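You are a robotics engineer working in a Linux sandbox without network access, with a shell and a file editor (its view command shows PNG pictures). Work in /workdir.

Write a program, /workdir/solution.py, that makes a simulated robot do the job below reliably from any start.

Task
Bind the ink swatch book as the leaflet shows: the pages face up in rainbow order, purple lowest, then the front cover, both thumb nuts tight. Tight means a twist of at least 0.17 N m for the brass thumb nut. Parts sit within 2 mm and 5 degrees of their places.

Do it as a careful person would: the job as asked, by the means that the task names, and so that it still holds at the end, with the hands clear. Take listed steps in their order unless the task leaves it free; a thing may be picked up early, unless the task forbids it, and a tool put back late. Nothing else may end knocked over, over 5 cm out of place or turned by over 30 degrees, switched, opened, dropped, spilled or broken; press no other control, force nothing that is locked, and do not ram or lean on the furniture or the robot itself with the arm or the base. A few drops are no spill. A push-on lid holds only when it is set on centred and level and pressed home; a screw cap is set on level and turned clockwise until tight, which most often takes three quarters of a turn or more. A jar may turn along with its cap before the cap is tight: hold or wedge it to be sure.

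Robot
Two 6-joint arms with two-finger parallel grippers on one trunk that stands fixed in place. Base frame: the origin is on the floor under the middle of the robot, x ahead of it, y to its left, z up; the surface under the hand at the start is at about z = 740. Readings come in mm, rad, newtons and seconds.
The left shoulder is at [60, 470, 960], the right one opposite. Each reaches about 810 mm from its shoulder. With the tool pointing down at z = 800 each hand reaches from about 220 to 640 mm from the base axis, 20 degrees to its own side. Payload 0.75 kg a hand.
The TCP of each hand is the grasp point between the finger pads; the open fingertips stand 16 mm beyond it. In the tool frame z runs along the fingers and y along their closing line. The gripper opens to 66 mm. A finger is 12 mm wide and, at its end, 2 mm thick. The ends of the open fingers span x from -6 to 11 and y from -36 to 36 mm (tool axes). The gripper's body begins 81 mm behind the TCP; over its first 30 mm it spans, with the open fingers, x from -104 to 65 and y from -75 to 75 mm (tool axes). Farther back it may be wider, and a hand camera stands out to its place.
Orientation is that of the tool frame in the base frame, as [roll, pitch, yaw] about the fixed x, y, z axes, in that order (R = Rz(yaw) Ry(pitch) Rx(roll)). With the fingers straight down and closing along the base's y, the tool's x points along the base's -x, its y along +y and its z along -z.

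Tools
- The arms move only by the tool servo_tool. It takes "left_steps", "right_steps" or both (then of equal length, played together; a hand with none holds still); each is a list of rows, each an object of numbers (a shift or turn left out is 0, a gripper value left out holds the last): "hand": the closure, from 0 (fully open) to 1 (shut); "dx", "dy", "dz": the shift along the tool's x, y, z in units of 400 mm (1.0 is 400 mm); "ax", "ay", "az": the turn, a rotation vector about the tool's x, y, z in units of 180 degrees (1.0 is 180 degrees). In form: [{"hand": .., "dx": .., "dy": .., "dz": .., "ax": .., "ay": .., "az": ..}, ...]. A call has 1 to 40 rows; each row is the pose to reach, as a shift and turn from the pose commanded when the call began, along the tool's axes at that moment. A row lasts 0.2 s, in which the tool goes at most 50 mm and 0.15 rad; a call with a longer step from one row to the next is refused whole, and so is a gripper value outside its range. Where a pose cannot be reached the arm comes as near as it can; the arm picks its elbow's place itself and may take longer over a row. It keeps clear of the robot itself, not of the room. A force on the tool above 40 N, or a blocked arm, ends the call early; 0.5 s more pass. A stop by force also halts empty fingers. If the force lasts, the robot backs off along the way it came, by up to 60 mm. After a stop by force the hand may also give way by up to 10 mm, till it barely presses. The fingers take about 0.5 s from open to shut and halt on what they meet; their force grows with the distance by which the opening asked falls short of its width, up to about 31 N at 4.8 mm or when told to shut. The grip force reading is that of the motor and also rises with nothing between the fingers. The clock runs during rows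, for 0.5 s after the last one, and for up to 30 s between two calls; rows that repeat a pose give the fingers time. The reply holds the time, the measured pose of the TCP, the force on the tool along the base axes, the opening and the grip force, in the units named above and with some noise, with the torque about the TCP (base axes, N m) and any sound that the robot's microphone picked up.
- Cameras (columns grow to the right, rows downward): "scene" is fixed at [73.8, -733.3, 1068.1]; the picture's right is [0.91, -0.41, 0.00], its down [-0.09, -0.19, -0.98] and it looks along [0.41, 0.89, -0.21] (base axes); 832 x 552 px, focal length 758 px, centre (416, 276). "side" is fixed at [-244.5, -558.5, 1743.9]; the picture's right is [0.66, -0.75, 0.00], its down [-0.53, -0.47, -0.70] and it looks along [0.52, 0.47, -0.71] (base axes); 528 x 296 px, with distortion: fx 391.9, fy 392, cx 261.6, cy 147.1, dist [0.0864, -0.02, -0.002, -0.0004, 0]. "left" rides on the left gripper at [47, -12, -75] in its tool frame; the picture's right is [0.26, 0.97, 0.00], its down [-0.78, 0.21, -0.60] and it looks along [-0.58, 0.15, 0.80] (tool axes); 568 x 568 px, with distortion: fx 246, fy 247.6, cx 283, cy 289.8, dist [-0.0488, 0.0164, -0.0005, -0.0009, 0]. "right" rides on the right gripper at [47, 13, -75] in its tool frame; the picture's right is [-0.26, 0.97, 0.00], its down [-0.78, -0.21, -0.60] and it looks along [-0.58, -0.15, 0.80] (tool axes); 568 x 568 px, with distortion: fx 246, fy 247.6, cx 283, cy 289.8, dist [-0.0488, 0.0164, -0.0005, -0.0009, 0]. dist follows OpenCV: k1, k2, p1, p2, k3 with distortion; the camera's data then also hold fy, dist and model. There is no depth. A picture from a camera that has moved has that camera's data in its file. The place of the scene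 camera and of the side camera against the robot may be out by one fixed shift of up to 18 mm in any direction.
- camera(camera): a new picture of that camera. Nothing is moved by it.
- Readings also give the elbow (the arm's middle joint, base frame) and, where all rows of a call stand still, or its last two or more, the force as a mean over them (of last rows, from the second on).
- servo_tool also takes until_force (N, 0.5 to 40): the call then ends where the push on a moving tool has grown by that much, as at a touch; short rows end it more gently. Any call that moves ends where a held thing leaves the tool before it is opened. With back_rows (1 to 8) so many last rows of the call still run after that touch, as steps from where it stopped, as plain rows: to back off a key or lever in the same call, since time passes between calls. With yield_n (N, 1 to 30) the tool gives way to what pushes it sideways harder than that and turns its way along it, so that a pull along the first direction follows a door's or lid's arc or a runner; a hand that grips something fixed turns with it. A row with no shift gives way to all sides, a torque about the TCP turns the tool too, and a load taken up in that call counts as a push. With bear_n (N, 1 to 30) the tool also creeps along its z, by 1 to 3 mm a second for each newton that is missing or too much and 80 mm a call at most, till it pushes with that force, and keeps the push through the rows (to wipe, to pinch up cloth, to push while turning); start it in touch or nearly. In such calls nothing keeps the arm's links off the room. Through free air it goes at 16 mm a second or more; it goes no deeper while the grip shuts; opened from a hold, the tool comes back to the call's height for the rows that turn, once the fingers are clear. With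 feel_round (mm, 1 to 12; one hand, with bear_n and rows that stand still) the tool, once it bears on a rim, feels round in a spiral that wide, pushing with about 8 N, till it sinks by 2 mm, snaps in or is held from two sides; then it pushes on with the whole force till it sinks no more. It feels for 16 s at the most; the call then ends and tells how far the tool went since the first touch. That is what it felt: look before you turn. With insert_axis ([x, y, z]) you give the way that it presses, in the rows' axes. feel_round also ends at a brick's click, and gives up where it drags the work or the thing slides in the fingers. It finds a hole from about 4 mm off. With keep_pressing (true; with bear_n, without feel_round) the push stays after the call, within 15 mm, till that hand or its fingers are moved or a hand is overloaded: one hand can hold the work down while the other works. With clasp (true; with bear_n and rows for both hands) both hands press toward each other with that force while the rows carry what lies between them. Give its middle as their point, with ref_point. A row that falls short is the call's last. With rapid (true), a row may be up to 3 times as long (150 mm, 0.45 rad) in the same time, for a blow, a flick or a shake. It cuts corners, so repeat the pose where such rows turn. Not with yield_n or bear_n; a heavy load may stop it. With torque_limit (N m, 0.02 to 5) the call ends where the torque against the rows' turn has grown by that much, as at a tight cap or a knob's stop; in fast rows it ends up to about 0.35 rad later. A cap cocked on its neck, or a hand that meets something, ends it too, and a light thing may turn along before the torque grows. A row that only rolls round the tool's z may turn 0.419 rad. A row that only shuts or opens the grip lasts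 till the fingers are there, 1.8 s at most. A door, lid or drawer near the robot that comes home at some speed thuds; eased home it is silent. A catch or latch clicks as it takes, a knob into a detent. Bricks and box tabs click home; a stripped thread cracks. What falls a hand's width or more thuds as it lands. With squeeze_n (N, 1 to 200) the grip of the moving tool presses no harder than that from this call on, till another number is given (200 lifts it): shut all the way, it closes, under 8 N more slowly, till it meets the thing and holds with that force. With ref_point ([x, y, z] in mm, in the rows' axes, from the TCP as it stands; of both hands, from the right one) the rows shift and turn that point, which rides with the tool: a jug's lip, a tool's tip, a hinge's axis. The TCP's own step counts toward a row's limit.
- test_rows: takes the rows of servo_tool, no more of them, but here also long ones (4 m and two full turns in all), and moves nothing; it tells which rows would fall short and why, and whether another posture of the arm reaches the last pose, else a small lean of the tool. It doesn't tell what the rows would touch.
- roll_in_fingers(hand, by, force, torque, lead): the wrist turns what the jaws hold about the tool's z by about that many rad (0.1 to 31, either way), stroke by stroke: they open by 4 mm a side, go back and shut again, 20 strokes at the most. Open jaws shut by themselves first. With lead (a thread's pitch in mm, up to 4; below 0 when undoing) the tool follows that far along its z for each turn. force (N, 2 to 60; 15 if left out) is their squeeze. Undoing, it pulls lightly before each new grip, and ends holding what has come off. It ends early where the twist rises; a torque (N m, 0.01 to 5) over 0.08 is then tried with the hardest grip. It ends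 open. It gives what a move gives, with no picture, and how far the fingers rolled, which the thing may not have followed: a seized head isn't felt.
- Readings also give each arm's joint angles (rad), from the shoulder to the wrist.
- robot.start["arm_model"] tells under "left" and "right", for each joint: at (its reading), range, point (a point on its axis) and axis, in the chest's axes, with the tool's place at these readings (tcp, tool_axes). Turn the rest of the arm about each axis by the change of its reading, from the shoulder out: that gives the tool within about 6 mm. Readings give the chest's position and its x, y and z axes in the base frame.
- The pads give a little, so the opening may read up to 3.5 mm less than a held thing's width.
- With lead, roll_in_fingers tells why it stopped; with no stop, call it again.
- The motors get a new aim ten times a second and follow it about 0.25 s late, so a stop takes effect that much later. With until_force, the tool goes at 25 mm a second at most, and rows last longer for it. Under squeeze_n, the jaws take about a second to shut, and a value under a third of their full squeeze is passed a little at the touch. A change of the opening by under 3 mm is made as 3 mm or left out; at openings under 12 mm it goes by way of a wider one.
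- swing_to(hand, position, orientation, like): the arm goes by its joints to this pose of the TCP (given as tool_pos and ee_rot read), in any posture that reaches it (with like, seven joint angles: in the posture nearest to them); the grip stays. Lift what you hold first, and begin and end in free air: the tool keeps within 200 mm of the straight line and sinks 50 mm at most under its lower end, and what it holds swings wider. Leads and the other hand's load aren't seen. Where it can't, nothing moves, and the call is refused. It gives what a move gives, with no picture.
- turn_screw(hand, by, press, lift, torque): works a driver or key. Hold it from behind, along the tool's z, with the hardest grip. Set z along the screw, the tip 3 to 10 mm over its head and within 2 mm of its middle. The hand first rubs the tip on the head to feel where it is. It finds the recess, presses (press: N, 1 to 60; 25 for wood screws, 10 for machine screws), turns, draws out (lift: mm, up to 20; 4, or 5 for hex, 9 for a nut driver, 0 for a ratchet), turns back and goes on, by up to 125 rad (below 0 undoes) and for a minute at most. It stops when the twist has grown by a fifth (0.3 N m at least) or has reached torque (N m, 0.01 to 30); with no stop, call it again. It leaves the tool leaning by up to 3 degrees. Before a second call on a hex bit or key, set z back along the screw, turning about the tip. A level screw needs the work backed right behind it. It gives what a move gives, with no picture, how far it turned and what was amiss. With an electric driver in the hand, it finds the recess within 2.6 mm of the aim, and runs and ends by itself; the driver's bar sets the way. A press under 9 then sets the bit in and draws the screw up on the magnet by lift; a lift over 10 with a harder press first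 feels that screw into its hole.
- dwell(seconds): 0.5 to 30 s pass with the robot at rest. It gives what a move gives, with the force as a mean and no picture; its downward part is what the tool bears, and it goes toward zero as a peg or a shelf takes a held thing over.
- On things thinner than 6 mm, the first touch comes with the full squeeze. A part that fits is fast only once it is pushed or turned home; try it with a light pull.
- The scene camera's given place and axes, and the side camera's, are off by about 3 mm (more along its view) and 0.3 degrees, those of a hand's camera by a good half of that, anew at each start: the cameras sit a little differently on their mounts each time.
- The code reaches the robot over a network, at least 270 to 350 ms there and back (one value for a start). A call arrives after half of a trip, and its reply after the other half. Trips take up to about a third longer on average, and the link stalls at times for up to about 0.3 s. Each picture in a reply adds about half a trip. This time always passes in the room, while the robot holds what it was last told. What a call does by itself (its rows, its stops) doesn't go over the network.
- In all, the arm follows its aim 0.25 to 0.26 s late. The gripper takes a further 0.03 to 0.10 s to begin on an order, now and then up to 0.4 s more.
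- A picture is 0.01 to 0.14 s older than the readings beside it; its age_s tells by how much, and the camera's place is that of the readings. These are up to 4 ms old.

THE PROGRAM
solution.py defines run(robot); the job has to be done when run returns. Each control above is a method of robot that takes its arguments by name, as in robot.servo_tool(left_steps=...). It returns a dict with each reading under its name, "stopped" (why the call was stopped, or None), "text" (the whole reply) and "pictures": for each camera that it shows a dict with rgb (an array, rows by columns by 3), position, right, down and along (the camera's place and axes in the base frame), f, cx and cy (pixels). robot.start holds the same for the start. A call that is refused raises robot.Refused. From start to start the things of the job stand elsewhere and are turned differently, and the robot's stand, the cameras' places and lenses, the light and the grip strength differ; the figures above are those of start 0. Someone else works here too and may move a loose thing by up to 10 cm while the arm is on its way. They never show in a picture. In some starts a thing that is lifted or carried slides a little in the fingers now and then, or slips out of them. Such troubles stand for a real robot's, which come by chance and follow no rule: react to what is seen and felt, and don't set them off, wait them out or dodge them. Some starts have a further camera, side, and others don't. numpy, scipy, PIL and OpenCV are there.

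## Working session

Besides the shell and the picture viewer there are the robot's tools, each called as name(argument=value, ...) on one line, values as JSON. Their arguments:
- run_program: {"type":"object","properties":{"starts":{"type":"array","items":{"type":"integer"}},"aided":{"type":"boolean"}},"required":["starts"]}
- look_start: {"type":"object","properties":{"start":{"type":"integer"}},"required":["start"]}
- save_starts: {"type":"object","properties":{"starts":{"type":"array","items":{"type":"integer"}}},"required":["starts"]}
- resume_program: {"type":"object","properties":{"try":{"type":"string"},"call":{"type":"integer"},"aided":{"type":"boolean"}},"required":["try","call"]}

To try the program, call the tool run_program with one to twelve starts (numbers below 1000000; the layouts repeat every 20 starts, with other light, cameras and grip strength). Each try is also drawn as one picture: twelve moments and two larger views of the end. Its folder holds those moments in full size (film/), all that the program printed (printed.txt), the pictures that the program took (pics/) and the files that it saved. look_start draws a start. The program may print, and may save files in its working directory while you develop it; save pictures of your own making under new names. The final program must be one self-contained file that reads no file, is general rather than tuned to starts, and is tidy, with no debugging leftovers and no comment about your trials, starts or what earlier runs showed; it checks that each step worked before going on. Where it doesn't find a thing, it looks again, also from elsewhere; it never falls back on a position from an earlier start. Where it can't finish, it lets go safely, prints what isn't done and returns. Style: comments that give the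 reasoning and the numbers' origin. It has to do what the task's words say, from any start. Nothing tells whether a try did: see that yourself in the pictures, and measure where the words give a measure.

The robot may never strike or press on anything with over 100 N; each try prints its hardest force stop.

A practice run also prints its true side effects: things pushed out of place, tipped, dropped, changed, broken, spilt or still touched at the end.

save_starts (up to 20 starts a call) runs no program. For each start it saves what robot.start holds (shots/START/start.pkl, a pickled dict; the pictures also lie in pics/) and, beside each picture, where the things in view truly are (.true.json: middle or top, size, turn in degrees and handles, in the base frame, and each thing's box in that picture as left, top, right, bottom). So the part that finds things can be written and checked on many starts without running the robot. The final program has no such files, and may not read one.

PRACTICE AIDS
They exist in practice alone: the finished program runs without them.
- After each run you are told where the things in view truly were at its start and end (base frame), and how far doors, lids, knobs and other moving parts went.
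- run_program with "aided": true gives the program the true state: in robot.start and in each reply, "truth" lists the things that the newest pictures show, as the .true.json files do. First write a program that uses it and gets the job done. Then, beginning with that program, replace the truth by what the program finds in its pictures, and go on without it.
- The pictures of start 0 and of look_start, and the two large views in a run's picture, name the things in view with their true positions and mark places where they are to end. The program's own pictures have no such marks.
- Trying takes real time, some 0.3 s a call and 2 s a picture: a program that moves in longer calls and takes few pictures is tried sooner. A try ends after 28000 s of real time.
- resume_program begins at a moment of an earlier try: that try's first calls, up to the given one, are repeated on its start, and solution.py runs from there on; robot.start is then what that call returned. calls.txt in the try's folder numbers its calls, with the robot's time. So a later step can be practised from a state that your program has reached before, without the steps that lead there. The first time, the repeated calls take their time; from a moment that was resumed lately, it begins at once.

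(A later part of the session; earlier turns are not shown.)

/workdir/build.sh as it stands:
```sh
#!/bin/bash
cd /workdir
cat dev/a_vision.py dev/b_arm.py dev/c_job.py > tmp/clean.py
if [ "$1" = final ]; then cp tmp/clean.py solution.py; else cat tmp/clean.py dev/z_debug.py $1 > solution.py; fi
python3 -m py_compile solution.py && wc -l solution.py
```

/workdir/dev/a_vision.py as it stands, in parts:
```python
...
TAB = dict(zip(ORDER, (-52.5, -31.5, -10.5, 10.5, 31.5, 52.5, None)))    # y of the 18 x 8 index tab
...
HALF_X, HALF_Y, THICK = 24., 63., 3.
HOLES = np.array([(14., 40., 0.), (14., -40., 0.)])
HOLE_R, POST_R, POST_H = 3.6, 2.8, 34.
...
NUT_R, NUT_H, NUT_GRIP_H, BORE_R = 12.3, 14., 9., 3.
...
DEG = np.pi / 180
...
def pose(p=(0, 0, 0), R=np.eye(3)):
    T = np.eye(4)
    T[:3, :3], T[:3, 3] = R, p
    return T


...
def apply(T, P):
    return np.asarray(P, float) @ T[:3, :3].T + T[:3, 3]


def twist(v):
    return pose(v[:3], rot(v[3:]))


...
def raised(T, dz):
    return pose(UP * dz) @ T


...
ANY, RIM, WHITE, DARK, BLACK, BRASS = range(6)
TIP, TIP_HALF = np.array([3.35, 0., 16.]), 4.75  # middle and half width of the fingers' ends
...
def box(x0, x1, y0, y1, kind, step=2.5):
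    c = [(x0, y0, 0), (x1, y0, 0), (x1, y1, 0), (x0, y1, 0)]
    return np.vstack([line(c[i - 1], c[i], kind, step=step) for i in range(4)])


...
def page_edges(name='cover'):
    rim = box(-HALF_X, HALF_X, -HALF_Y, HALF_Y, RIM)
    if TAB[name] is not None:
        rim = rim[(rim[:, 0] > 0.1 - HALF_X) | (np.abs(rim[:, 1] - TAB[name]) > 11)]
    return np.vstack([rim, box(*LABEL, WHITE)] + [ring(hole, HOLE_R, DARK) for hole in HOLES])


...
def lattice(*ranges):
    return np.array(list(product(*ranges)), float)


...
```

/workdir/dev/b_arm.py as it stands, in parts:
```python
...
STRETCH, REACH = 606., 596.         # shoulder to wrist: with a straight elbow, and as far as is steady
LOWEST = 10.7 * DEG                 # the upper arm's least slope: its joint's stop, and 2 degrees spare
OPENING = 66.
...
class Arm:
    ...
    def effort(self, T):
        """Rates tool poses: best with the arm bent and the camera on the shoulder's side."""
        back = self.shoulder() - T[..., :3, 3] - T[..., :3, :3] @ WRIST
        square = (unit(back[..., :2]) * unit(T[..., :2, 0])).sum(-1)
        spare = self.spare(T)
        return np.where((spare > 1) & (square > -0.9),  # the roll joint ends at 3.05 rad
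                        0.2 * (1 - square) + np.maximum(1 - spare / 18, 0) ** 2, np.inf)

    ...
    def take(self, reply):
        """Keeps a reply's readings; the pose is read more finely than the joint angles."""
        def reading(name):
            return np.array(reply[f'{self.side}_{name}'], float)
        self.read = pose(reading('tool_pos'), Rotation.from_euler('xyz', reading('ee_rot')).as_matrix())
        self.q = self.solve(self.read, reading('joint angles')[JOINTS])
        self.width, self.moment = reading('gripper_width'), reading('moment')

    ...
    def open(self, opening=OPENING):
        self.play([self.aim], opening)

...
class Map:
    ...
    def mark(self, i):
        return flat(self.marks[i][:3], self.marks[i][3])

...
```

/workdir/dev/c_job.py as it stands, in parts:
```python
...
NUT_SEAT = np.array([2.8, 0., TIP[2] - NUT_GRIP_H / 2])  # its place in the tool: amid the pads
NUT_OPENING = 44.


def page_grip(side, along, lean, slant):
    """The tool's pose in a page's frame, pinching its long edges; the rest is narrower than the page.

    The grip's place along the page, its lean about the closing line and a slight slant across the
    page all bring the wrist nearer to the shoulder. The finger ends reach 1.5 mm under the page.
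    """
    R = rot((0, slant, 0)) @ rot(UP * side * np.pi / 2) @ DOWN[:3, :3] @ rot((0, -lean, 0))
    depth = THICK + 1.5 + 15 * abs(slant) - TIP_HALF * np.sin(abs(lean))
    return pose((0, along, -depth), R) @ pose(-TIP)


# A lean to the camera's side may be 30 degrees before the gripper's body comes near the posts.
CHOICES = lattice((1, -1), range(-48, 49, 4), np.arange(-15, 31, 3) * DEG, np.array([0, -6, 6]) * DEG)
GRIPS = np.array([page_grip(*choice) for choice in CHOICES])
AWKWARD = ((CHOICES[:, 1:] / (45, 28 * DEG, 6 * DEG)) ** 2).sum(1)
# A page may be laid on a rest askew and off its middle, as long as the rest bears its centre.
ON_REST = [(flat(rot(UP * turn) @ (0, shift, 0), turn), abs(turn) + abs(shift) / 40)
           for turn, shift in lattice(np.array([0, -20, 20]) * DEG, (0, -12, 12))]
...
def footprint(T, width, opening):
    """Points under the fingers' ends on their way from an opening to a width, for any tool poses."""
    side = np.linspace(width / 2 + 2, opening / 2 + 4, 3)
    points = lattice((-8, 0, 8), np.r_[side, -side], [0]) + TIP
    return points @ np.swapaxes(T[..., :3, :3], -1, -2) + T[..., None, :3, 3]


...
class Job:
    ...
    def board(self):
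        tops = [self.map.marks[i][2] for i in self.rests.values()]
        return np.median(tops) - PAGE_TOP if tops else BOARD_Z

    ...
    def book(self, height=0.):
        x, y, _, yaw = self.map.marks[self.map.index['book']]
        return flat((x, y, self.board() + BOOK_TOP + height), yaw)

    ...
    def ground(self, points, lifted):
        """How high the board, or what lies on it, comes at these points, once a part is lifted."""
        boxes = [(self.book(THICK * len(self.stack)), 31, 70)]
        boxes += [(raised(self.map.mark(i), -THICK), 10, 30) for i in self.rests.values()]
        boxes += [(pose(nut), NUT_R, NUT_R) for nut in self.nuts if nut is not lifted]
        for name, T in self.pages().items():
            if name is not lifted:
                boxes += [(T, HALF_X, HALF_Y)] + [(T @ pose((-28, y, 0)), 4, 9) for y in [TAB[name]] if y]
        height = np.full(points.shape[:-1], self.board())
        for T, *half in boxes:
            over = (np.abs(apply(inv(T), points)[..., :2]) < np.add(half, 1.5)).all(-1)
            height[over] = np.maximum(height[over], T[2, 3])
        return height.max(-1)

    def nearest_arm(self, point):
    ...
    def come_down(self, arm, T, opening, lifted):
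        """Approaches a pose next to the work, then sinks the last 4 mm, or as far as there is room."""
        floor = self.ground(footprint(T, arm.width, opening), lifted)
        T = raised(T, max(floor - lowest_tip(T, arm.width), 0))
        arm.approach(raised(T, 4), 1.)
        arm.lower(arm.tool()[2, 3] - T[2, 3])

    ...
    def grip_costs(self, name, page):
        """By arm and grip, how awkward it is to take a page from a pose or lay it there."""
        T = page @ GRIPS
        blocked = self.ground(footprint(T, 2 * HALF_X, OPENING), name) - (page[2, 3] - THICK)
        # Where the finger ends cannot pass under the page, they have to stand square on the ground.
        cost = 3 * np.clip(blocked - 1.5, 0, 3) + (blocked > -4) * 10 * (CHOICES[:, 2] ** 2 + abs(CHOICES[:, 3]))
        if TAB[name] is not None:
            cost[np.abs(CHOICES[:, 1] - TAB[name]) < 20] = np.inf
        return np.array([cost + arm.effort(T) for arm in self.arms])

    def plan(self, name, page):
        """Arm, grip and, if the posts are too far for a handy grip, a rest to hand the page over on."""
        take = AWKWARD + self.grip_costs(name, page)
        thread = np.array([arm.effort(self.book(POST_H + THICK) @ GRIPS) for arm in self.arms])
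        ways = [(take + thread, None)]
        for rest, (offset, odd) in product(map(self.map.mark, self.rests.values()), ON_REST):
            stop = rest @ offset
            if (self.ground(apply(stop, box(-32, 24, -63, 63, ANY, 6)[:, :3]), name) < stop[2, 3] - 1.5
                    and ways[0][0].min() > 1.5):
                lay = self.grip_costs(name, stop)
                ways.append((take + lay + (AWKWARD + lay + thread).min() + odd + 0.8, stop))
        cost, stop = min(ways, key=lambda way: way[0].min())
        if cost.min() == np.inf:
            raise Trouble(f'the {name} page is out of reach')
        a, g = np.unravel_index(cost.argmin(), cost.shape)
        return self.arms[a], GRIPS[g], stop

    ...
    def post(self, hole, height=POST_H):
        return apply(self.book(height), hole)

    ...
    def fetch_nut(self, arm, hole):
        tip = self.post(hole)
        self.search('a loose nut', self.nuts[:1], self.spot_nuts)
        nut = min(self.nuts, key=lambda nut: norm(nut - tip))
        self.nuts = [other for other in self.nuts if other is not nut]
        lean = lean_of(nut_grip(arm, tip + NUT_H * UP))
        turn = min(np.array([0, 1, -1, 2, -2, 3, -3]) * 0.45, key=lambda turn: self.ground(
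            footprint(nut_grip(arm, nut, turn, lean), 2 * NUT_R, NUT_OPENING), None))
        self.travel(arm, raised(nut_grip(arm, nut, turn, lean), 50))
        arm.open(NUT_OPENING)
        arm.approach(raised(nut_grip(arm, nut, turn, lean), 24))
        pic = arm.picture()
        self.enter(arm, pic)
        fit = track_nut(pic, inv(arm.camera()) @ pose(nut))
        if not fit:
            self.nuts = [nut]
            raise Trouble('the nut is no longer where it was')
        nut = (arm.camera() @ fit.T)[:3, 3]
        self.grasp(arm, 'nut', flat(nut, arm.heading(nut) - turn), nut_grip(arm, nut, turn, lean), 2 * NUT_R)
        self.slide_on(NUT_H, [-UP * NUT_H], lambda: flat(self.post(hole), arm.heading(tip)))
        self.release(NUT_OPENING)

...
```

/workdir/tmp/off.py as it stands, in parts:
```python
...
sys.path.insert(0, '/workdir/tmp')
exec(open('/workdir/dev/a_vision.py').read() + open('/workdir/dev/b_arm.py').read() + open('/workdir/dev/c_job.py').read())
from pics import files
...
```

```bash
cd /workdir && python3 - <<'EOF'
p='dev/c_job.py'; s=open(p).read()
s=s.replace('''# A lean to the camera's side may be 30 degrees before the gripper's body comes near the posts.
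CHOICES = lattice((1, -1), range(-48, 49, 4), np.arange(-15, 31, 3) * DEG, np.array([0, -6, 6]) * DEG)
''','''# At a slant of 9 degrees the lower finger comes down to the board.
CHOICES = lattice((1, -1), range(-52, 53, 4), range(-12, 37, 3), (0, -5, 5, -9, 9)) * (1, 1, DEG, DEG)
''')
s=s.replace("(45, 28 * DEG, 6 * DEG)","(45, 28 * DEG, 7 * DEG)")
s=s.replace("THICK + 1.5 + 15 * abs(slant)","THICK + 1.5 + 16 * abs(slant)")
s=s.replace('''NUT_OPENING = 44.
''','''NUT_OPENING = 44.
BODY = lattice((45, 65), range(-75, 76, 15), [-81])  # the corner of the gripper that a lean lowers
''')
s=s.replace('''    points = lattice((-8, 0, 8), np.r_[side, -side], [0]) + TIP
    return points @ np.swapaxes(T[..., :3, :3], -1, -2) + T[..., None, :3, 3]
''','''    return apply_all(T, lattice((-8, 0, 8), np.r_[side, -side], [0]) + TIP)
''')
s=s.replace('''        boxes += [(raised(self.map.mark(i), -THICK)''','''        boxes += [(pose(self.post(hole)), 8, 8) for hole in HOLES]
        boxes += [(raised(self.map.mark(i), -THICK)''')
s=s.replace("for nut in self.nuts if nut is not lifted]","for nut in self.nuts]")
s=s.replace("if name is not lifted:","if name != lifted:")
s=s.replace("        return height.max(-1)\n","        return height\n")
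s=s.replace("floor = self.ground(footprint(T, arm.width, opening), lifted)\n","floor = self.ground(footprint(T, arm.width, opening), lifted).max()\n")
s=s.replace("blocked = self.ground(footprint(T, 2 * HALF_X, OPENING), name) - (page","blocked = self.ground(footprint(T, 2 * HALF_X, OPENING), name).max(1) - (page")
s=s.replace('''        if TAB[name] is not None:
            cost[''','''        body = apply_all(T, BODY)
        cost[(body[..., 2] - self.ground(body, name)).min(1) < 8] = np.inf
        if TAB[name] is not None:
            cost[''')
s=s.replace("[:, :3]), name) < stop[2, 3] - 1.5","[:, :3]), name).max() < stop[2, 3] - 1.5")
s=s.replace("2 * NUT_R, NUT_OPENING), None))","2 * NUT_R, NUT_OPENING), None).max())")
open(p,'w').write(s)
p='dev/a_vision.py'; s=open(p).read()
s=s.replace('''def twist(v):''','''def apply_all(T, P):
    """The points P under each of many poses."""
    return P @ np.swapaxes(T[..., :3, :3], -1, -2) + T[..., None, :3, 3]


def twist(v):''')
open(p,'w').write(s)
p='dev/b_arm.py'; s=open(p).read()
s=s.replace("LOWEST = 10.7 * DEG                 # the upper arm's least slope: its joint's stop, and 2 degrees spare","LOWEST = 10 * DEG                   # the upper arm's least slope: its joint stops at 8.7 degrees")
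open(p,'w').write(s)
EOF
python3 tmp/t_plan.py 0; python3 tmp/t_plan.py -4 | grep -A5 -E 'layout (7|18)'; grep -hE '^\[.*\] (left|right) \[' runs/00[89]*/dbg.txt
```

```text
layout 0 (420, 35) nut leans [(np.float64(0.0), 37), (np.float64(4.5), 37)]
    t 1.2
layout 1 (420, 135) nut leans [(np.float64(0.0), 37), (np.float64(0.0), 37)]
    orange  r[-1, -4, 12, 0] sp15/137 -> [ -88. -190.] 0 | l[1, 8, 3, 0] sp19/112
    t 6.7
layout 3 (420, 185) nut leans [(np.float64(0.0), 37), (np.float64(0.0), 37)]
    t 1.2
layout 4 (470, 185) nut leans [(np.float64(0.0), 37), (np.float64(0.0), 37)]
    orange  l[1, 52, 27, -5] sp13/178
    t 6.5
layout 6 (370, 35) nut leans [(np.float64(0.0), 37), (np.float64(0.0), 37)]
    t 1.2
layout 7 (520, 85) nut leans [(np.float64(1.7), 37), (np.float64(15.4), 25)]
    purple  r[-1, -4, 9, 0] sp30/16 -> [  -4. -179.] 20 | l[1, 32, 36, 0] sp12/82
    orange  r[-1, -44, 36, -5] sp24/7
    cover  l[1, 32, 30, -5] sp4/87
    t 19.9
layout 11 (420, 235) nut leans [(np.float64(0.0), 37), (np.float64(0.0), 37)]
    t 1.2
layout 18 (520, 135) nut leans [(np.float64(0.0), 37), (np.float64(6.6), 35)]
    purple  l[1, 32, 33, -5] sp9/113
    orange  r[-1, -44, 33, -5] sp2/153 -> [ -88. -190.] 0 | l[1, 8, 21, 0] sp18/69
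    t 15.4
layout 19 (470, 35) nut leans [(np.float64(0.0), 37), (np.float64(13.4), 27)]
    green  r[-1, -32, 18, 0] sp206/15
    t 8.7
layout 7 (520, 85) nut leans [(np.float64(1.7), 37), (np.float64(15.4), 25)]
    purple  r[-1, -32, 36, -9] sp98/3
    green  l[1, 32, 30, 0] sp10/72
    orange  r[-1, -52, 36, -5] sp16/7
    cover  l[1, 36, 27, -9] sp5/95
    t 19.8
--
layout 18 (520, 135) nut leans [(np.float64(0.0), 37), (np.float64(6.6), 35)]
    purple  l[1, 44, 33, -5] sp7/115
    orange  r[-1, -48, 30, -9] sp3/151 -> [ -88. -190.] 0 | l[1, 8, 24, 0] sp17/75
    t 15.4
layout 19 (470, 35) nut leans [(np.float64(0.0), 37), (np.float64(13.4), 27)]
    green  r[-1, -32, 18, 0] sp200/15
[1769.3] left [ 1.09 -0.12 -0.08 -4.73 -1.29  0.39] [ 0.52 -1.9   0.16] [ 0.27 -0.33  0.07 -0.19  0.34 -0.  ]
[1769.3] right [-0.52  0.12 -1.13  1.74 -1.54 -3.96] [-0.52  1.9  -0.16] [ 0.01 -0.14  0.01 -0.07 -0.03 -0.01]
[1288.2] left [ 1.3   0.18 -0.11 -4.97 -1.24  0.71] [ 0.5  -2.01  0.57] [ 0.26 -0.78  0.06 -0.14  0.02 -0.  ]
[1288.2] right [-0.51 -0.27 -0.7   1.81 -1.66 -4.05] [-0.5   2.01 -0.57] [-0.12 -0.28  0.02 -0.06 -0.14 -0.01]
[  81.9] left [-0.    0.3  -0.71 -0.47  1.2  -0.32] [ 0.   -0.36 -0.67] [ 0.06 -0.11  0.02 -0.06  0.01  0.  ]
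[  81.9] right [-0.75  0.04 -0.29  1.55  1.14  2.82] [-0.    0.36  0.67] [ 0.01 -0.01 -0.02  0.02  0.    0.01]
```

```bash
cd /workdir && python3 - <<'EOF'
p='dev/c_job.py'; s=open(p).read()
a=s.index("        take = AWKWARD + self.grip_costs(name, page)"); b=s.index("        if cost.min() == np.inf:")
s=s[:a]+'''        take = AWKWARD + self.grip_costs(name, page)
        thread = 2 * np.array([arm.effort(self.book(POST_H + THICK) @ GRIPS) for arm in self.arms])
        cost, stop = take + thread, None
        for (offset, toll), rest in product(ON_REST, map(self.map.mark, self.rests.values())):
            there = rest @ offset
            free = self.ground(apply(there, OUTLINE), name).max() < there[2, 3] - 1.5
            if free and take.min() / 2 + toll < cost.min():  # a mere hand-over needs less care: half
                lay = self.grip_costs(name, there)
                via = (take + lay) / 2 + toll + (AWKWARD + lay + thread).min()
                if via.min() < cost.min():
                    cost, stop = via, there
'''+s[b:]
s=s.replace("abs(turn) + abs(shift) / 40)","0.8 + abs(turn) + abs(shift) / 40)")
s=s.replace("# A page may be laid on a rest askew","OUTLINE = box(-32, HALF_X, -HALF_Y, HALF_Y, ANY, 6)[:, :3]  # of a page with its tab\n# A page may be laid on a rest askew")
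open(p,'w').write(s)
EOF
python3 tmp/t_plan.py 0; ./build.sh
```

```text
layout 0 (420, 35) nut leans [(np.float64(0.0), 37), (np.float64(4.5), 37)]
    t 1.0
layout 1 (420, 135) nut leans [(np.float64(0.0), 37), (np.float64(0.0), 37)]
    orange  r[-1, -4, 12, 0] sp15/137 -> [ -88. -190.] 0 | l[1, 8, 3, 0] sp19/112
    t 1.8
layout 3 (420, 185) nut leans [(np.float64(0.0), 37), (np.float64(0.0), 37)]
    t 1.6
layout 4 (470, 185) nut leans [(np.float64(0.0), 37), (np.float64(0.0), 37)]
    orange  r[-1, -28, 30, -5] sp9/142 -> [ -88. -190.] 0 | l[1, 0, 0, 0] sp19/92
    t 1.8
layout 6 (370, 35) nut leans [(np.float64(0.0), 37), (np.float64(0.0), 37)]
    t 1.0
layout 7 (520, 85) nut leans [(np.float64(1.7), 37), (np.float64(15.4), 25)]
    purple  r[-1, -4, 9, 0] sp30/16 -> [  -4. -179.] 20 | l[1, 32, 36, 0] sp12/82
    orange  r[-1, -28, 24, -5] sp9/128 -> [ -88. -190.] 20 | l[1, 8, 27, 0] sp11/55
    cover  l[1, 32, 30, -5] sp4/232 -> [-88. 190.] 0 | l[1, 8, 9, 0] sp192/18
    t 19.9
layout 11 (420, 235) nut leans [(np.float64(0.0), 37), (np.float64(0.0), 37)]
    t 1.1
layout 18 (520, 135) nut leans [(np.float64(0.0), 37), (np.float64(6.6), 35)]
    purple  l[1, 32, 33, -5] sp9/113
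    orange  r[-1, -44, 33, -5] sp2/153 -> [ -88. -190.] 0 | l[1, 8, 21, 0] sp18/69
    t 9.1
layout 19 (470, 35) nut leans [(np.float64(0.0), 37), (np.float64(13.4), 27)]
    green  r[-1, -32, 18, 0] sp206/15
    t 3.6
1294 solution.py
```

run_program(starts=[1,7,18,19,2,3,4,5])

```text
start 1: the program ran to its end; ended at 1666 s after 644 calls; force stops 0; side effects: none; picture: runs/011_start1/film.png
truly, at the start (base frame, mm): purple swatch page middle [416.0, -55.0, 761.0], turned -90.0 degrees; blue swatch page middle [504.0, 325.0, 761.0], turned -90.0 degrees; green swatch page middle [328.0, -55.0, 761.0], turned -90.0 degrees; yellow swatch page middle [328.0, 325.0, 761.0], turned -90.0 degrees; orange swatch page middle [504.0, -55.0, 761.0], turned -90.0 degrees; red swatch page middle [416.0, 325.0, 761.0], turned -90.0 degrees; front cover middle [512.0, 135.0, 761.0], turned -90.0 degrees; brass thumb nut middle [332.0, 175.0, 757.0], turned -90.0 degrees; brass thumb nut middle [332.0, 95.0, 757.0], turned -90.0 degrees; back cover with posts middle [420.0, 135.0, 780.0], turned -90.0 degrees; leaf-stamped t-shirt middle [448.0, -306.0, 770.0], its own corners (two of the hem, then the upper outer ends) [[467.0, -258.0, 742.0], [462.0, -323.0, 741.0], [465.0, -390.0, 741.0], [409.0, -244.0, 741.0]], the middle of its top edge [437.0, -359.0, 767.0], 21% lying open; swatch book board middle [420.0, 135.0, 753.0], turned -90.0 degrees; leaflet middle [676.0, 138.0, 873.0], turned -92.0 degrees
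truly, at the end (base frame, mm): purple swatch page middle [415.0, 139.0, 767.0], turned -90.0 degrees; blue swatch page middle [414.0, 138.0, 770.0], turned -91.0 degrees; green swatch page middle [414.0, 138.0, 773.0], turned -90.0 degrees; yellow swatch page middle [415.0, 138.0, 776.0], turned -90.0 degrees; orange swatch page middle [414.0, 138.0, 779.0], turned -90.0 degrees; red swatch page middle [415.0, 138.0, 782.0], turned -90.0 degrees; front cover middle [418.0, 139.0, 785.0], turned -90.0 degrees; brass thumb nut middle [433.0, 178.0, 794.0], turned -102.0 degrees; brass thumb nut middle [433.0, 98.0, 794.0], turned -92.0 degrees; leaf-stamped t-shirt middle [448.0, -306.0, 770.0], its own corners (two of the hem, then the upper outer ends) [[467.0, -258.0, 742.0], [462.0, -323.0, 741.0], [465.0, -390.0, 741.0], [409.0, -244.0, 741.0]], the middle of its top edge [437.0, -359.0, 767.0], 21% lying open; folded yellow t-shirt middle [400.0, -615.0, 771.0], turned -89.0 degrees; folded yellow t-shirt middle [410.0, -610.0, 750.0], turned -91.0 degrees; back cover with posts middle [419.0, 138.0, 780.0], turned -90.0 degrees; swatch book board middle [419.0, 138.0, 753.0], turned -90.0 degrees; leaflet middle [676.0, 138.0, 873.0], turned -92.0 degrees
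Done: the purple page
Done: the blue page
Done: the green page
Done: the yellow page
Done: the orange page
Done: the red page
Done: the cover
Done: one nut
Trying again: the nut part cannot be made out in the fingers
Done: the other nut

start 7: the program ran to its end; ended at 2619 s after 1016 calls; force stops 0; side effects: none; picture: runs/011_start7/film.png
truly, at the start (base frame, mm): purple swatch page middle [516.0, -105.0, 761.0], turned -90.0 degrees; blue swatch page middle [604.0, 275.0, 761.0], turned -90.0 degrees; green swatch page middle [428.0, -105.0, 761.0], turned -90.0 degrees; yellow swatch page middle [428.0, 275.0, 761.0], turned -90.0 degrees; orange swatch page middle [604.0, -105.0, 761.0], turned -90.0 degrees; red swatch page middle [516.0, 275.0, 761.0], turned -90.0 degrees; front cover middle [612.0, 85.0, 761.0], turned -90.0 degrees; brass thumb nut middle [412.0, 139.0, 757.0], turned 38.0 degrees; brass thumb nut middle [421.0, 57.0, 757.0], turned 71.0 degrees; back cover with posts middle [520.0, 85.0, 780.0], turned -90.0 degrees; swatch book board middle [520.0, 85.0, 753.0], turned -90.0 degrees; leaf-stamped t-shirt middle [548.0, -356.0, 770.0], its own corners (two of the hem, then the upper outer ends) [[567.0, -307.0, 742.0], [562.0, -373.0, 741.0], [565.0, -440.0, 741.0], [509.0, -293.0, 741.0]], the middle of its top edge [537.0, -409.0, 767.0], 21% lying open
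truly, at the end (base frame, mm): purple swatch page middle [518.0, 86.0, 767.0], turned -90.0 degrees; blue swatch page middle [518.0, 86.0, 770.0], turned -90.0 degrees; green swatch page middle [518.0, 86.0, 773.0], turned -90.0 degrees; yellow swatch page middle [518.0, 85.0, 776.0], turned -91.0 degrees; orange swatch page middle [518.0, 87.0, 779.0], turned -91.0 degrees; red swatch page middle [517.0, 86.0, 782.0], turned -91.0 degrees; front cover middle [522.0, 87.0, 785.0], turned -91.0 degrees; brass thumb nut middle [536.0, 46.0, 794.0], turned -35.0 degrees; brass thumb nut middle [536.0, 126.0, 794.0], turned 56.0 degrees; leaf-stamped t-shirt middle [548.0, -356.0, 770.0], its own corners (two of the hem, then the upper outer ends) [[567.0, -307.0, 742.0], [562.0, -373.0, 741.0], [565.0, -440.0, 741.0], [509.0, -293.0, 741.0]], the middle of its top edge [537.0, -409.0, 767.0], 21% lying open; folded yellow t-shirt middle [500.0, -664.0, 771.0], turned -89.0 degrees; folded yellow t-shirt middle [510.0, -660.0, 750.0], turned -91.0 degrees; back cover with posts middle [522.0, 86.0, 780.0], turned -90.0 degrees; swatch book board middle [522.0, 86.0, 753.0], turned -90.0 degrees
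Done: the purple page
Trying again: the left arm stays 2.6 mm off its aim
Done: the blue page
Done: the green page
Done: the yellow page
Trying again: the right arm stays 5.2 mm off its aim
Trying again: the right arm stays 3.2 mm off its aim
Done: the orange page
Done: the red page
Trying again: the left arm stays 2.7 mm off its aim
Done: the cover
Done: one nut
Done: the other nut

start 18: the program ran to its end; ended at 2140 s after 798 calls; force stops 0; side effects: none; picture: runs/011_start18/film.png
truly, at the start (base frame, mm): purple swatch page middle [516.0, -55.0, 761.0], turned -90.0 degrees; blue swatch page middle [604.0, 325.0, 761.0], turned -90.0 degrees; green swatch page middle [428.0, -55.0, 761.0], turned -90.0 degrees; yellow swatch page middle [428.0, 325.0, 761.0], turned -90.0 degrees; orange swatch page middle [604.0, -55.0, 761.0], turned -90.0 degrees; red swatch page middle [516.0, 325.0, 761.0], turned -90.0 degrees; front cover middle [612.0, 135.0, 761.0], turned -90.0 degrees; brass thumb nut middle [432.0, 175.0, 757.0], turned -90.0 degrees; brass thumb nut middle [440.0, 82.0, 757.0], turned -56.0 degrees; back cover with posts middle [520.0, 135.0, 780.0], turned -90.0 degrees; swatch book board middle [520.0, 135.0, 753.0], turned -90.0 degrees; leaf-stamped t-shirt middle [548.0, -306.0, 770.0], its own corners (two of the hem, then the upper outer ends) [[567.0, -258.0, 742.0], [562.0, -323.0, 741.0], [565.0, -390.0, 741.0], [509.0, -244.0, 741.0]], the middle of its top edge [537.0, -359.0, 767.0], 21% lying open
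truly, at the end (base frame, mm): purple swatch page middle [516.0, 137.0, 767.0], turned -90.0 degrees; blue swatch page middle [517.0, 136.0, 770.0], turned -90.0 degrees; green swatch page middle [516.0, 137.0, 773.0], turned -90.0 degrees; yellow swatch page middle [517.0, 136.0, 776.0], turned -90.0 degrees; orange swatch page middle [515.0, 137.0, 779.0], turned -90.0 degrees; red swatch page middle [515.0, 137.0, 782.0], turned -90.0 degrees; front cover middle [519.0, 137.0, 785.0], turned -90.0 degrees; brass thumb nut middle [534.0, 96.0, 794.0], turned -150.0 degrees; brass thumb nut middle [535.0, 176.0, 794.0], turned -100.0 degrees; leaf-stamped t-shirt middle [548.0, -306.0, 770.0], its own corners (two of the hem, then the upper outer ends) [[567.0, -258.0, 742.0], [562.0, -323.0, 741.0], [565.0, -390.0, 741.0], [509.0, -244.0, 741.0]], the middle of its top edge [537.0, -359.0, 767.0], 21% lying open; folded yellow t-shirt middle [500.0, -615.0, 771.0], turned -89.0 degrees; folded yellow t-shirt middle [510.0, -611.0, 750.0], turned -91.0 degrees; back cover with posts middle [520.0, 136.0, 780.0], turned -90.0 degrees; swatch book board middle [520.0, 136.0, 753.0], turned -90.0 degrees
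Done: the purple page
Done: the blue page
Done: the green page
Done: the yellow page
Done: the orange page
Done: the red page
Done: the cover
Done: one nut
Done: the other nut

start 19: the program ran to its end; ended at 2458 s after 1075 calls; force stops 0; side effects: none; picture: runs/011_start19/film.png
truly, at the start (base frame, mm): purple swatch page middle [466.0, -155.0, 761.0], turned -90.0 degrees; blue swatch page middle [554.0, 225.0, 761.0], turned -90.0 degrees; green swatch page middle [378.0, -155.0, 761.0], turned -90.0 degrees; yellow swatch page middle [378.0, 225.0, 761.0], turned -90.0 degrees; orange swatch page middle [554.0, -155.0, 761.0], turned -90.0 degrees; red swatch page middle [466.0, 225.0, 761.0], turned -90.0 degrees; front cover middle [562.0, 35.0, 761.0], turned -90.0 degrees; brass thumb nut middle [382.0, 75.0, 757.0], turned -90.0 degrees; brass thumb nut middle [400.0, 10.0, 757.0], turned 146.0 degrees; leaf-stamped t-shirt middle [498.0, -406.0, 770.0], its own corners (two of the hem, then the upper outer ends) [[517.0, -358.0, 742.0], [512.0, -423.0, 741.0], [515.0, -490.0, 741.0], [459.0, -344.0, 741.0]], the middle of its top edge [487.0, -459.0, 767.0], 21% lying open; back cover with posts middle [470.0, 35.0, 780.0], turned -90.0 degrees; swatch book board middle [470.0, 35.0, 753.0], turned -90.0 degrees
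truly, at the end (base frame, mm): purple swatch page middle [465.0, 35.0, 767.0], turned -90.0 degrees; blue swatch page middle [466.0, 37.0, 770.0], turned -91.0 degrees; green swatch page middle [465.0, 36.0, 773.0], turned -90.0 degrees; yellow swatch page middle [465.0, 37.0, 776.0], turned -91.0 degrees; orange swatch page middle [465.0, 36.0, 779.0], turned -90.0 degrees; red swatch page middle [465.0, 36.0, 782.0], turned -90.0 degrees; front cover middle [469.0, 37.0, 785.0], turned -90.0 degrees; brass thumb nut middle [485.0, 76.0, 794.0], turned -101.0 degrees; brass thumb nut middle [388.0, -4.0, 762.0], turned 137.0 degrees; leaf-stamped t-shirt middle [498.0, -406.0, 770.0], its own corners (two of the hem, then the upper outer ends) [[517.0, -358.0, 742.0], [512.0, -423.0, 741.0], [515.0, -490.0, 741.0], [459.0, -344.0, 741.0]], the middle of its top edge [487.0, -459.0, 767.0], 21% lying open; folded yellow t-shirt middle [450.0, -715.0, 771.0], turned -89.0 degrees; folded yellow t-shirt middle [460.0, -711.0, 750.0], turned -91.0 degrees; back cover with posts middle [470.0, 36.0, 780.0], turned -90.0 degrees; swatch book board middle [470.0, 36.0, 753.0], turned -90.0 degrees
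truly, parts that move: door lever turns from 0 (shut) to 40 (open) degrees: -0 at the start, -0 to -0 on the way, -0 at the end
Done: the purple page
Done: the blue page
Done: the green page
Done: the yellow page
Done: the orange page
Done: the red page
Done: the cover
Done: one nut
Trying again: the nut part cannot be made out in the fingers
Could not lay the part back: the right arm stopped: stopped in row 8 (right hand): the held thing left the tool; the commanded pose is now the measured one
Trying again: the nut is no longer where it was
Trying again: a loose nut is nowhere to be seen
Trying again: a loose nut is nowhere to be seen
Trying again: a loose nut is nowhere to be seen
Trying again: the nut is no longer where it was
Trying again: a loose nut is nowhere to be seen
Trying again: the nut is no longer where it was
Giving up on the other nut: it failed again and again. Not done: the other nut

start 2: the program ran to its end; ended at 2145 s after 793 calls; force stops 1, the hardest at 40 N; side effects: none; picture: runs/011_start2/film.png
truly, at the start (base frame, mm): purple swatch page middle [416.0, -55.0, 761.0], turned -90.0 degrees; blue swatch page middle [504.0, 325.0, 761.0], turned -90.0 degrees; green swatch page middle [328.0, -55.0, 761.0], turned -90.0 degrees; yellow swatch page middle [328.0, 325.0, 761.0], turned -90.0 degrees; orange swatch page middle [504.0, -55.0, 761.0], turned -90.0 degrees; red swatch page middle [416.0, 325.0, 761.0], turned -90.0 degrees; front cover middle [512.0, 135.0, 761.0], turned -90.0 degrees; brass thumb nut middle [332.0, 187.0, 757.0], turned 69.0 degrees; brass thumb nut middle [332.0, 95.0, 757.0], turned -90.0 degrees; back cover with posts middle [420.0, 135.0, 780.0], turned -90.0 degrees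; swatch book board middle [420.0, 135.0, 753.0], turned -90.0 degrees; leaflet middle [688.0, 79.0, 873.0], turned -91.0 degrees; leaf-stamped t-shirt middle [448.0, -306.0, 770.0], its own corners (two of the hem, then the upper outer ends) [[467.0, -258.0, 742.0], [462.0, -323.0, 741.0], [465.0, -390.0, 741.0], [409.0, -244.0, 741.0]], the middle of its top edge [437.0, -359.0, 767.0], 21% lying open
truly, at the end (base frame, mm): purple swatch page middle [416.0, 138.0, 767.0], turned -91.0 degrees; blue swatch page middle [415.0, 138.0, 770.0], turned -91.0 degrees; green swatch page middle [415.0, 138.0, 773.0], turned -91.0 degrees; yellow swatch page middle [416.0, 138.0, 776.0], turned -91.0 degrees; orange swatch page middle [416.0, 139.0, 779.0], turned -91.0 degrees; red swatch page middle [415.0, 139.0, 782.0], turned -91.0 degrees; front cover middle [419.0, 139.0, 785.0], turned -91.0 degrees; brass thumb nut middle [434.0, 99.0, 794.0], turned 46.0 degrees; brass thumb nut middle [434.0, 179.0, 794.0], turned -95.0 degrees; leaf-stamped t-shirt middle [448.0, -306.0, 770.0], its own corners (two of the hem, then the upper outer ends) [[467.0, -258.0, 742.0], [462.0, -323.0, 741.0], [465.0, -390.0, 741.0], [409.0, -244.0, 741.0]], the middle of its top edge [437.0, -359.0, 767.0], 21% lying open; folded yellow t-shirt middle [400.0, -615.0, 771.0], turned -89.0 degrees; folded yellow t-shirt middle [410.0, -610.0, 750.0], turned -91.0 degrees; back cover with posts middle [419.0, 139.0, 780.0], turned -90.0 degrees; swatch book board middle [420.0, 138.0, 753.0], turned -90.0 degrees
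Done: the purple page
Done: the blue page
Done: the green page
Done: the yellow page
Trying again: the left arm stays 3.6 mm off its aim
Done: the orange page
Trying again: the left arm stopped: stopped in row 8 (left hand): the held thing left the tool; the commanded pose is now the measured one
Done: the red page
Done: the cover
Done: one nut
Done: the other nut

start 3: the program ran to its end; ended at 1833 s after 687 calls; force stops 0; side effects: none; picture: runs/011_start3/film.png
truly, at the start (base frame, mm): purple swatch page middle [416.0, -5.0, 761.0], turned -90.0 degrees; blue swatch page middle [504.0, 375.0, 761.0], turned -90.0 degrees; green swatch page middle [328.0, -5.0, 761.0], turned -90.0 degrees; yellow swatch page middle [328.0, 375.0, 761.0], turned -90.0 degrees; orange swatch page middle [504.0, -5.0, 761.0], turned -90.0 degrees; red swatch page middle [416.0, 375.0, 761.0], turned -90.0 degrees; front cover middle [512.0, 185.0, 761.0], turned -90.0 degrees; brass thumb nut middle [332.0, 225.0, 757.0], turned -90.0 degrees; brass thumb nut middle [332.0, 145.0, 757.0], turned -90.0 degrees; leaf-stamped t-shirt middle [448.0, -256.0, 770.0], its own corners (two of the hem, then the upper outer ends) [[467.0, -208.0, 742.0], [462.0, -273.0, 741.0], [465.0, -340.0, 741.0], [409.0, -194.0, 741.0]], the middle of its top edge [437.0, -309.0, 767.0], 21% lying open; back cover with posts middle [420.0, 185.0, 780.0], turned -90.0 degrees; swatch book board middle [420.0, 185.0, 753.0], turned -90.0 degrees; leaflet middle [691.0, 104.0, 873.0], turned -94.0 degrees
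truly, at the end (base frame, mm): purple swatch page middle [415.0, 186.0, 767.0], turned -90.0 degrees; blue swatch page middle [415.0, 188.0, 770.0], turned -90.0 degrees; green swatch page middle [415.0, 188.0, 773.0], turned -90.0 degrees; yellow swatch page middle [415.0, 188.0, 776.0], turned -90.0 degrees; orange swatch page middle [415.0, 188.0, 779.0], turned -90.0 degrees; red swatch page middle [415.0, 188.0, 782.0], turned -90.0 degrees; front cover middle [419.0, 188.0, 785.0], turned -90.0 degrees; brass thumb nut middle [434.0, 227.0, 794.0], turned -102.0 degrees; brass thumb nut middle [433.0, 147.0, 794.0], turned -102.0 degrees; folded yellow t-shirt middle [400.0, -565.0, 771.0], turned -89.0 degrees; leaf-stamped t-shirt middle [448.0, -256.0, 770.0], its own corners (two of the hem, then the upper outer ends) [[467.0, -208.0, 742.0], [462.0, -273.0, 741.0], [465.0, -340.0, 741.0], [409.0, -194.0, 741.0]], the middle of its top edge [437.0, -309.0, 767.0], 21% lying open; folded yellow t-shirt middle [410.0, -560.0, 750.0], turned -91.0 degrees; back cover with posts middle [419.0, 187.0, 780.0], turned -90.0 degrees; swatch book board middle [419.0, 187.0, 753.0], turned -90.0 degrees
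Done: the purple page
Done: the blue page
Done: the green page
Done: the yellow page
Done: the orange page
Done: the red page
Done: the cover
Done: one nut
Done: the other nut

start 4: the program ran to its end; ended at 1724 s after 626 calls; force stops 0; side effects: none; picture: runs/011_start4/film.png
truly, at the start (base frame, mm): purple swatch page middle [466.0, -5.0, 761.0], turned -90.0 degrees; blue swatch page middle [554.0, 375.0, 761.0], turned -90.0 degrees; green swatch page middle [378.0, -5.0, 761.0], turned -90.0 degrees; yellow swatch page middle [378.0, 375.0, 761.0], turned -90.0 degrees; orange swatch page middle [554.0, -5.0, 761.0], turned -90.0 degrees; red swatch page middle [466.0, 375.0, 761.0], turned -90.0 degrees; front cover middle [562.0, 185.0, 761.0], turned -90.0 degrees; brass thumb nut middle [382.0, 225.0, 757.0], turned -90.0 degrees; brass thumb nut middle [382.0, 145.0, 757.0], turned -90.0 degrees; back cover with posts middle [470.0, 185.0, 780.0], turned -90.0 degrees; swatch book board middle [470.0, 185.0, 753.0], turned -90.0 degrees; leaf-stamped t-shirt middle [498.0, -256.0, 770.0], its own corners (two of the hem, then the upper outer ends) [[517.0, -207.0, 742.0], [512.0, -273.0, 741.0], [515.0, -340.0, 741.0], [459.0, -193.0, 741.0]], the middle of its top edge [487.0, -309.0, 767.0], 21% lying open; leaflet middle [736.0, 108.0, 873.0], turned -96.0 degrees
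truly, at the end (base frame, mm): purple swatch page middle [464.0, 187.0, 767.0], turned -91.0 degrees; blue swatch page middle [464.0, 188.0, 770.0], turned -91.0 degrees; green swatch page middle [465.0, 188.0, 773.0], turned -91.0 degrees; yellow swatch page middle [465.0, 188.0, 776.0], turned -91.0 degrees; orange swatch page middle [465.0, 188.0, 779.0], turned -91.0 degrees; red swatch page middle [465.0, 188.0, 782.0], turned -91.0 degrees; front cover middle [469.0, 188.0, 785.0], turned -91.0 degrees; brass thumb nut middle [483.0, 147.0, 794.0], turned -117.0 degrees; brass thumb nut middle [484.0, 227.0, 794.0], turned -97.0 degrees; folded yellow t-shirt middle [450.0, -565.0, 771.0], turned -89.0 degrees; folded yellow t-shirt middle [460.0, -560.0, 750.0], turned -91.0 degrees; leaf-stamped t-shirt middle [498.0, -256.0, 770.0], its own corners (two of the hem, then the upper outer ends) [[517.0, -207.0, 742.0], [512.0, -273.0, 741.0], [515.0, -340.0, 741.0], [459.0, -193.0, 741.0]], the middle of its top edge [487.0, -309.0, 767.0], 21% lying open; back cover with posts middle [469.0, 187.0, 780.0], turned -90.0 degrees; swatch book board middle [469.0, 187.0, 753.0], turned -90.0 degrees
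Done: the purple page
Done: the blue page
Done: the green page
Done: the yellow page
Done: the orange page
Done: the red page
Done: the cover
Done: one nut
Done: the other nut

start 5: the program ran to its end; ended at 1723 s after 638 calls; force stops 0; side effects: none; picture: runs/011_start5/film.png
truly, at the start (base frame, mm): purple swatch page middle [416.0, -55.0, 761.0], turned -90.0 degrees; blue swatch page middle [504.0, 325.0, 761.0], turned -90.0 degrees; green swatch page middle [328.0, -55.0, 761.0], turned -90.0 degrees; yellow swatch page middle [328.0, 325.0, 761.0], turned -90.0 degrees; orange swatch page middle [504.0, -55.0, 761.0], turned -90.0 degrees; red swatch page middle [416.0, 325.0, 761.0], turned -90.0 degrees; front cover middle [512.0, 135.0, 761.0], turned -90.0 degrees; brass thumb nut middle [331.0, 167.0, 757.0], turned 14.0 degrees; brass thumb nut middle [319.0, 83.0, 757.0], turned -86.0 degrees; back cover with posts middle [420.0, 135.0, 780.0], turned -90.0 degrees; swatch book board middle [420.0, 135.0, 753.0], turned -90.0 degrees; leaf-stamped t-shirt middle [448.0, -306.0, 770.0], its own corners (two of the hem, then the upper outer ends) [[467.0, -258.0, 742.0], [462.0, -323.0, 741.0], [465.0, -390.0, 741.0], [409.0, -244.0, 741.0]], the middle of its top edge [437.0, -359.0, 767.0], 21% lying open; leaflet middle [707.0, 184.0, 873.0], turned -91.0 degrees
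truly, at the end (base frame, mm): purple swatch page middle [415.0, 138.0, 767.0], turned -91.0 degrees; blue swatch page middle [415.0, 138.0, 770.0], turned -91.0 degrees; green swatch page middle [415.0, 138.0, 773.0], turned -91.0 degrees; yellow swatch page middle [416.0, 138.0, 776.0], turned -90.0 degrees; orange swatch page middle [416.0, 138.0, 779.0], turned -90.0 degrees; red swatch page middle [415.0, 138.0, 782.0], turned -90.0 degrees; front cover middle [419.0, 138.0, 785.0], turned -90.0 degrees; brass thumb nut middle [434.0, 177.0, 794.0], turned 7.0 degrees; brass thumb nut middle [433.0, 97.0, 794.0], turned -100.0 degrees; leaf-stamped t-shirt middle [448.0, -306.0, 770.0], its own corners (two of the hem, then the upper outer ends) [[467.0, -258.0, 742.0], [462.0, -323.0, 741.0], [465.0, -390.0, 741.0], [409.0, -244.0, 741.0]], the middle of its top edge [437.0, -359.0, 767.0], 21% lying open; folded yellow t-shirt middle [400.0, -615.0, 771.0], turned -89.0 degrees; folded yellow t-shirt middle [410.0, -610.0, 750.0], turned -91.0 degrees; back cover with posts middle [419.0, 138.0, 780.0], turned -90.0 degrees; swatch book board middle [419.0, 137.0, 753.0], turned -90.0 degrees; leaflet middle [707.0, 184.0, 873.0], turned -91.0 degrees
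Done: the purple page
Done: the blue page
Done: the green page
Done: the yellow page
Done: the orange page
Done: the red page
Done: the cover
Done: one nut
Done: the other nut
```

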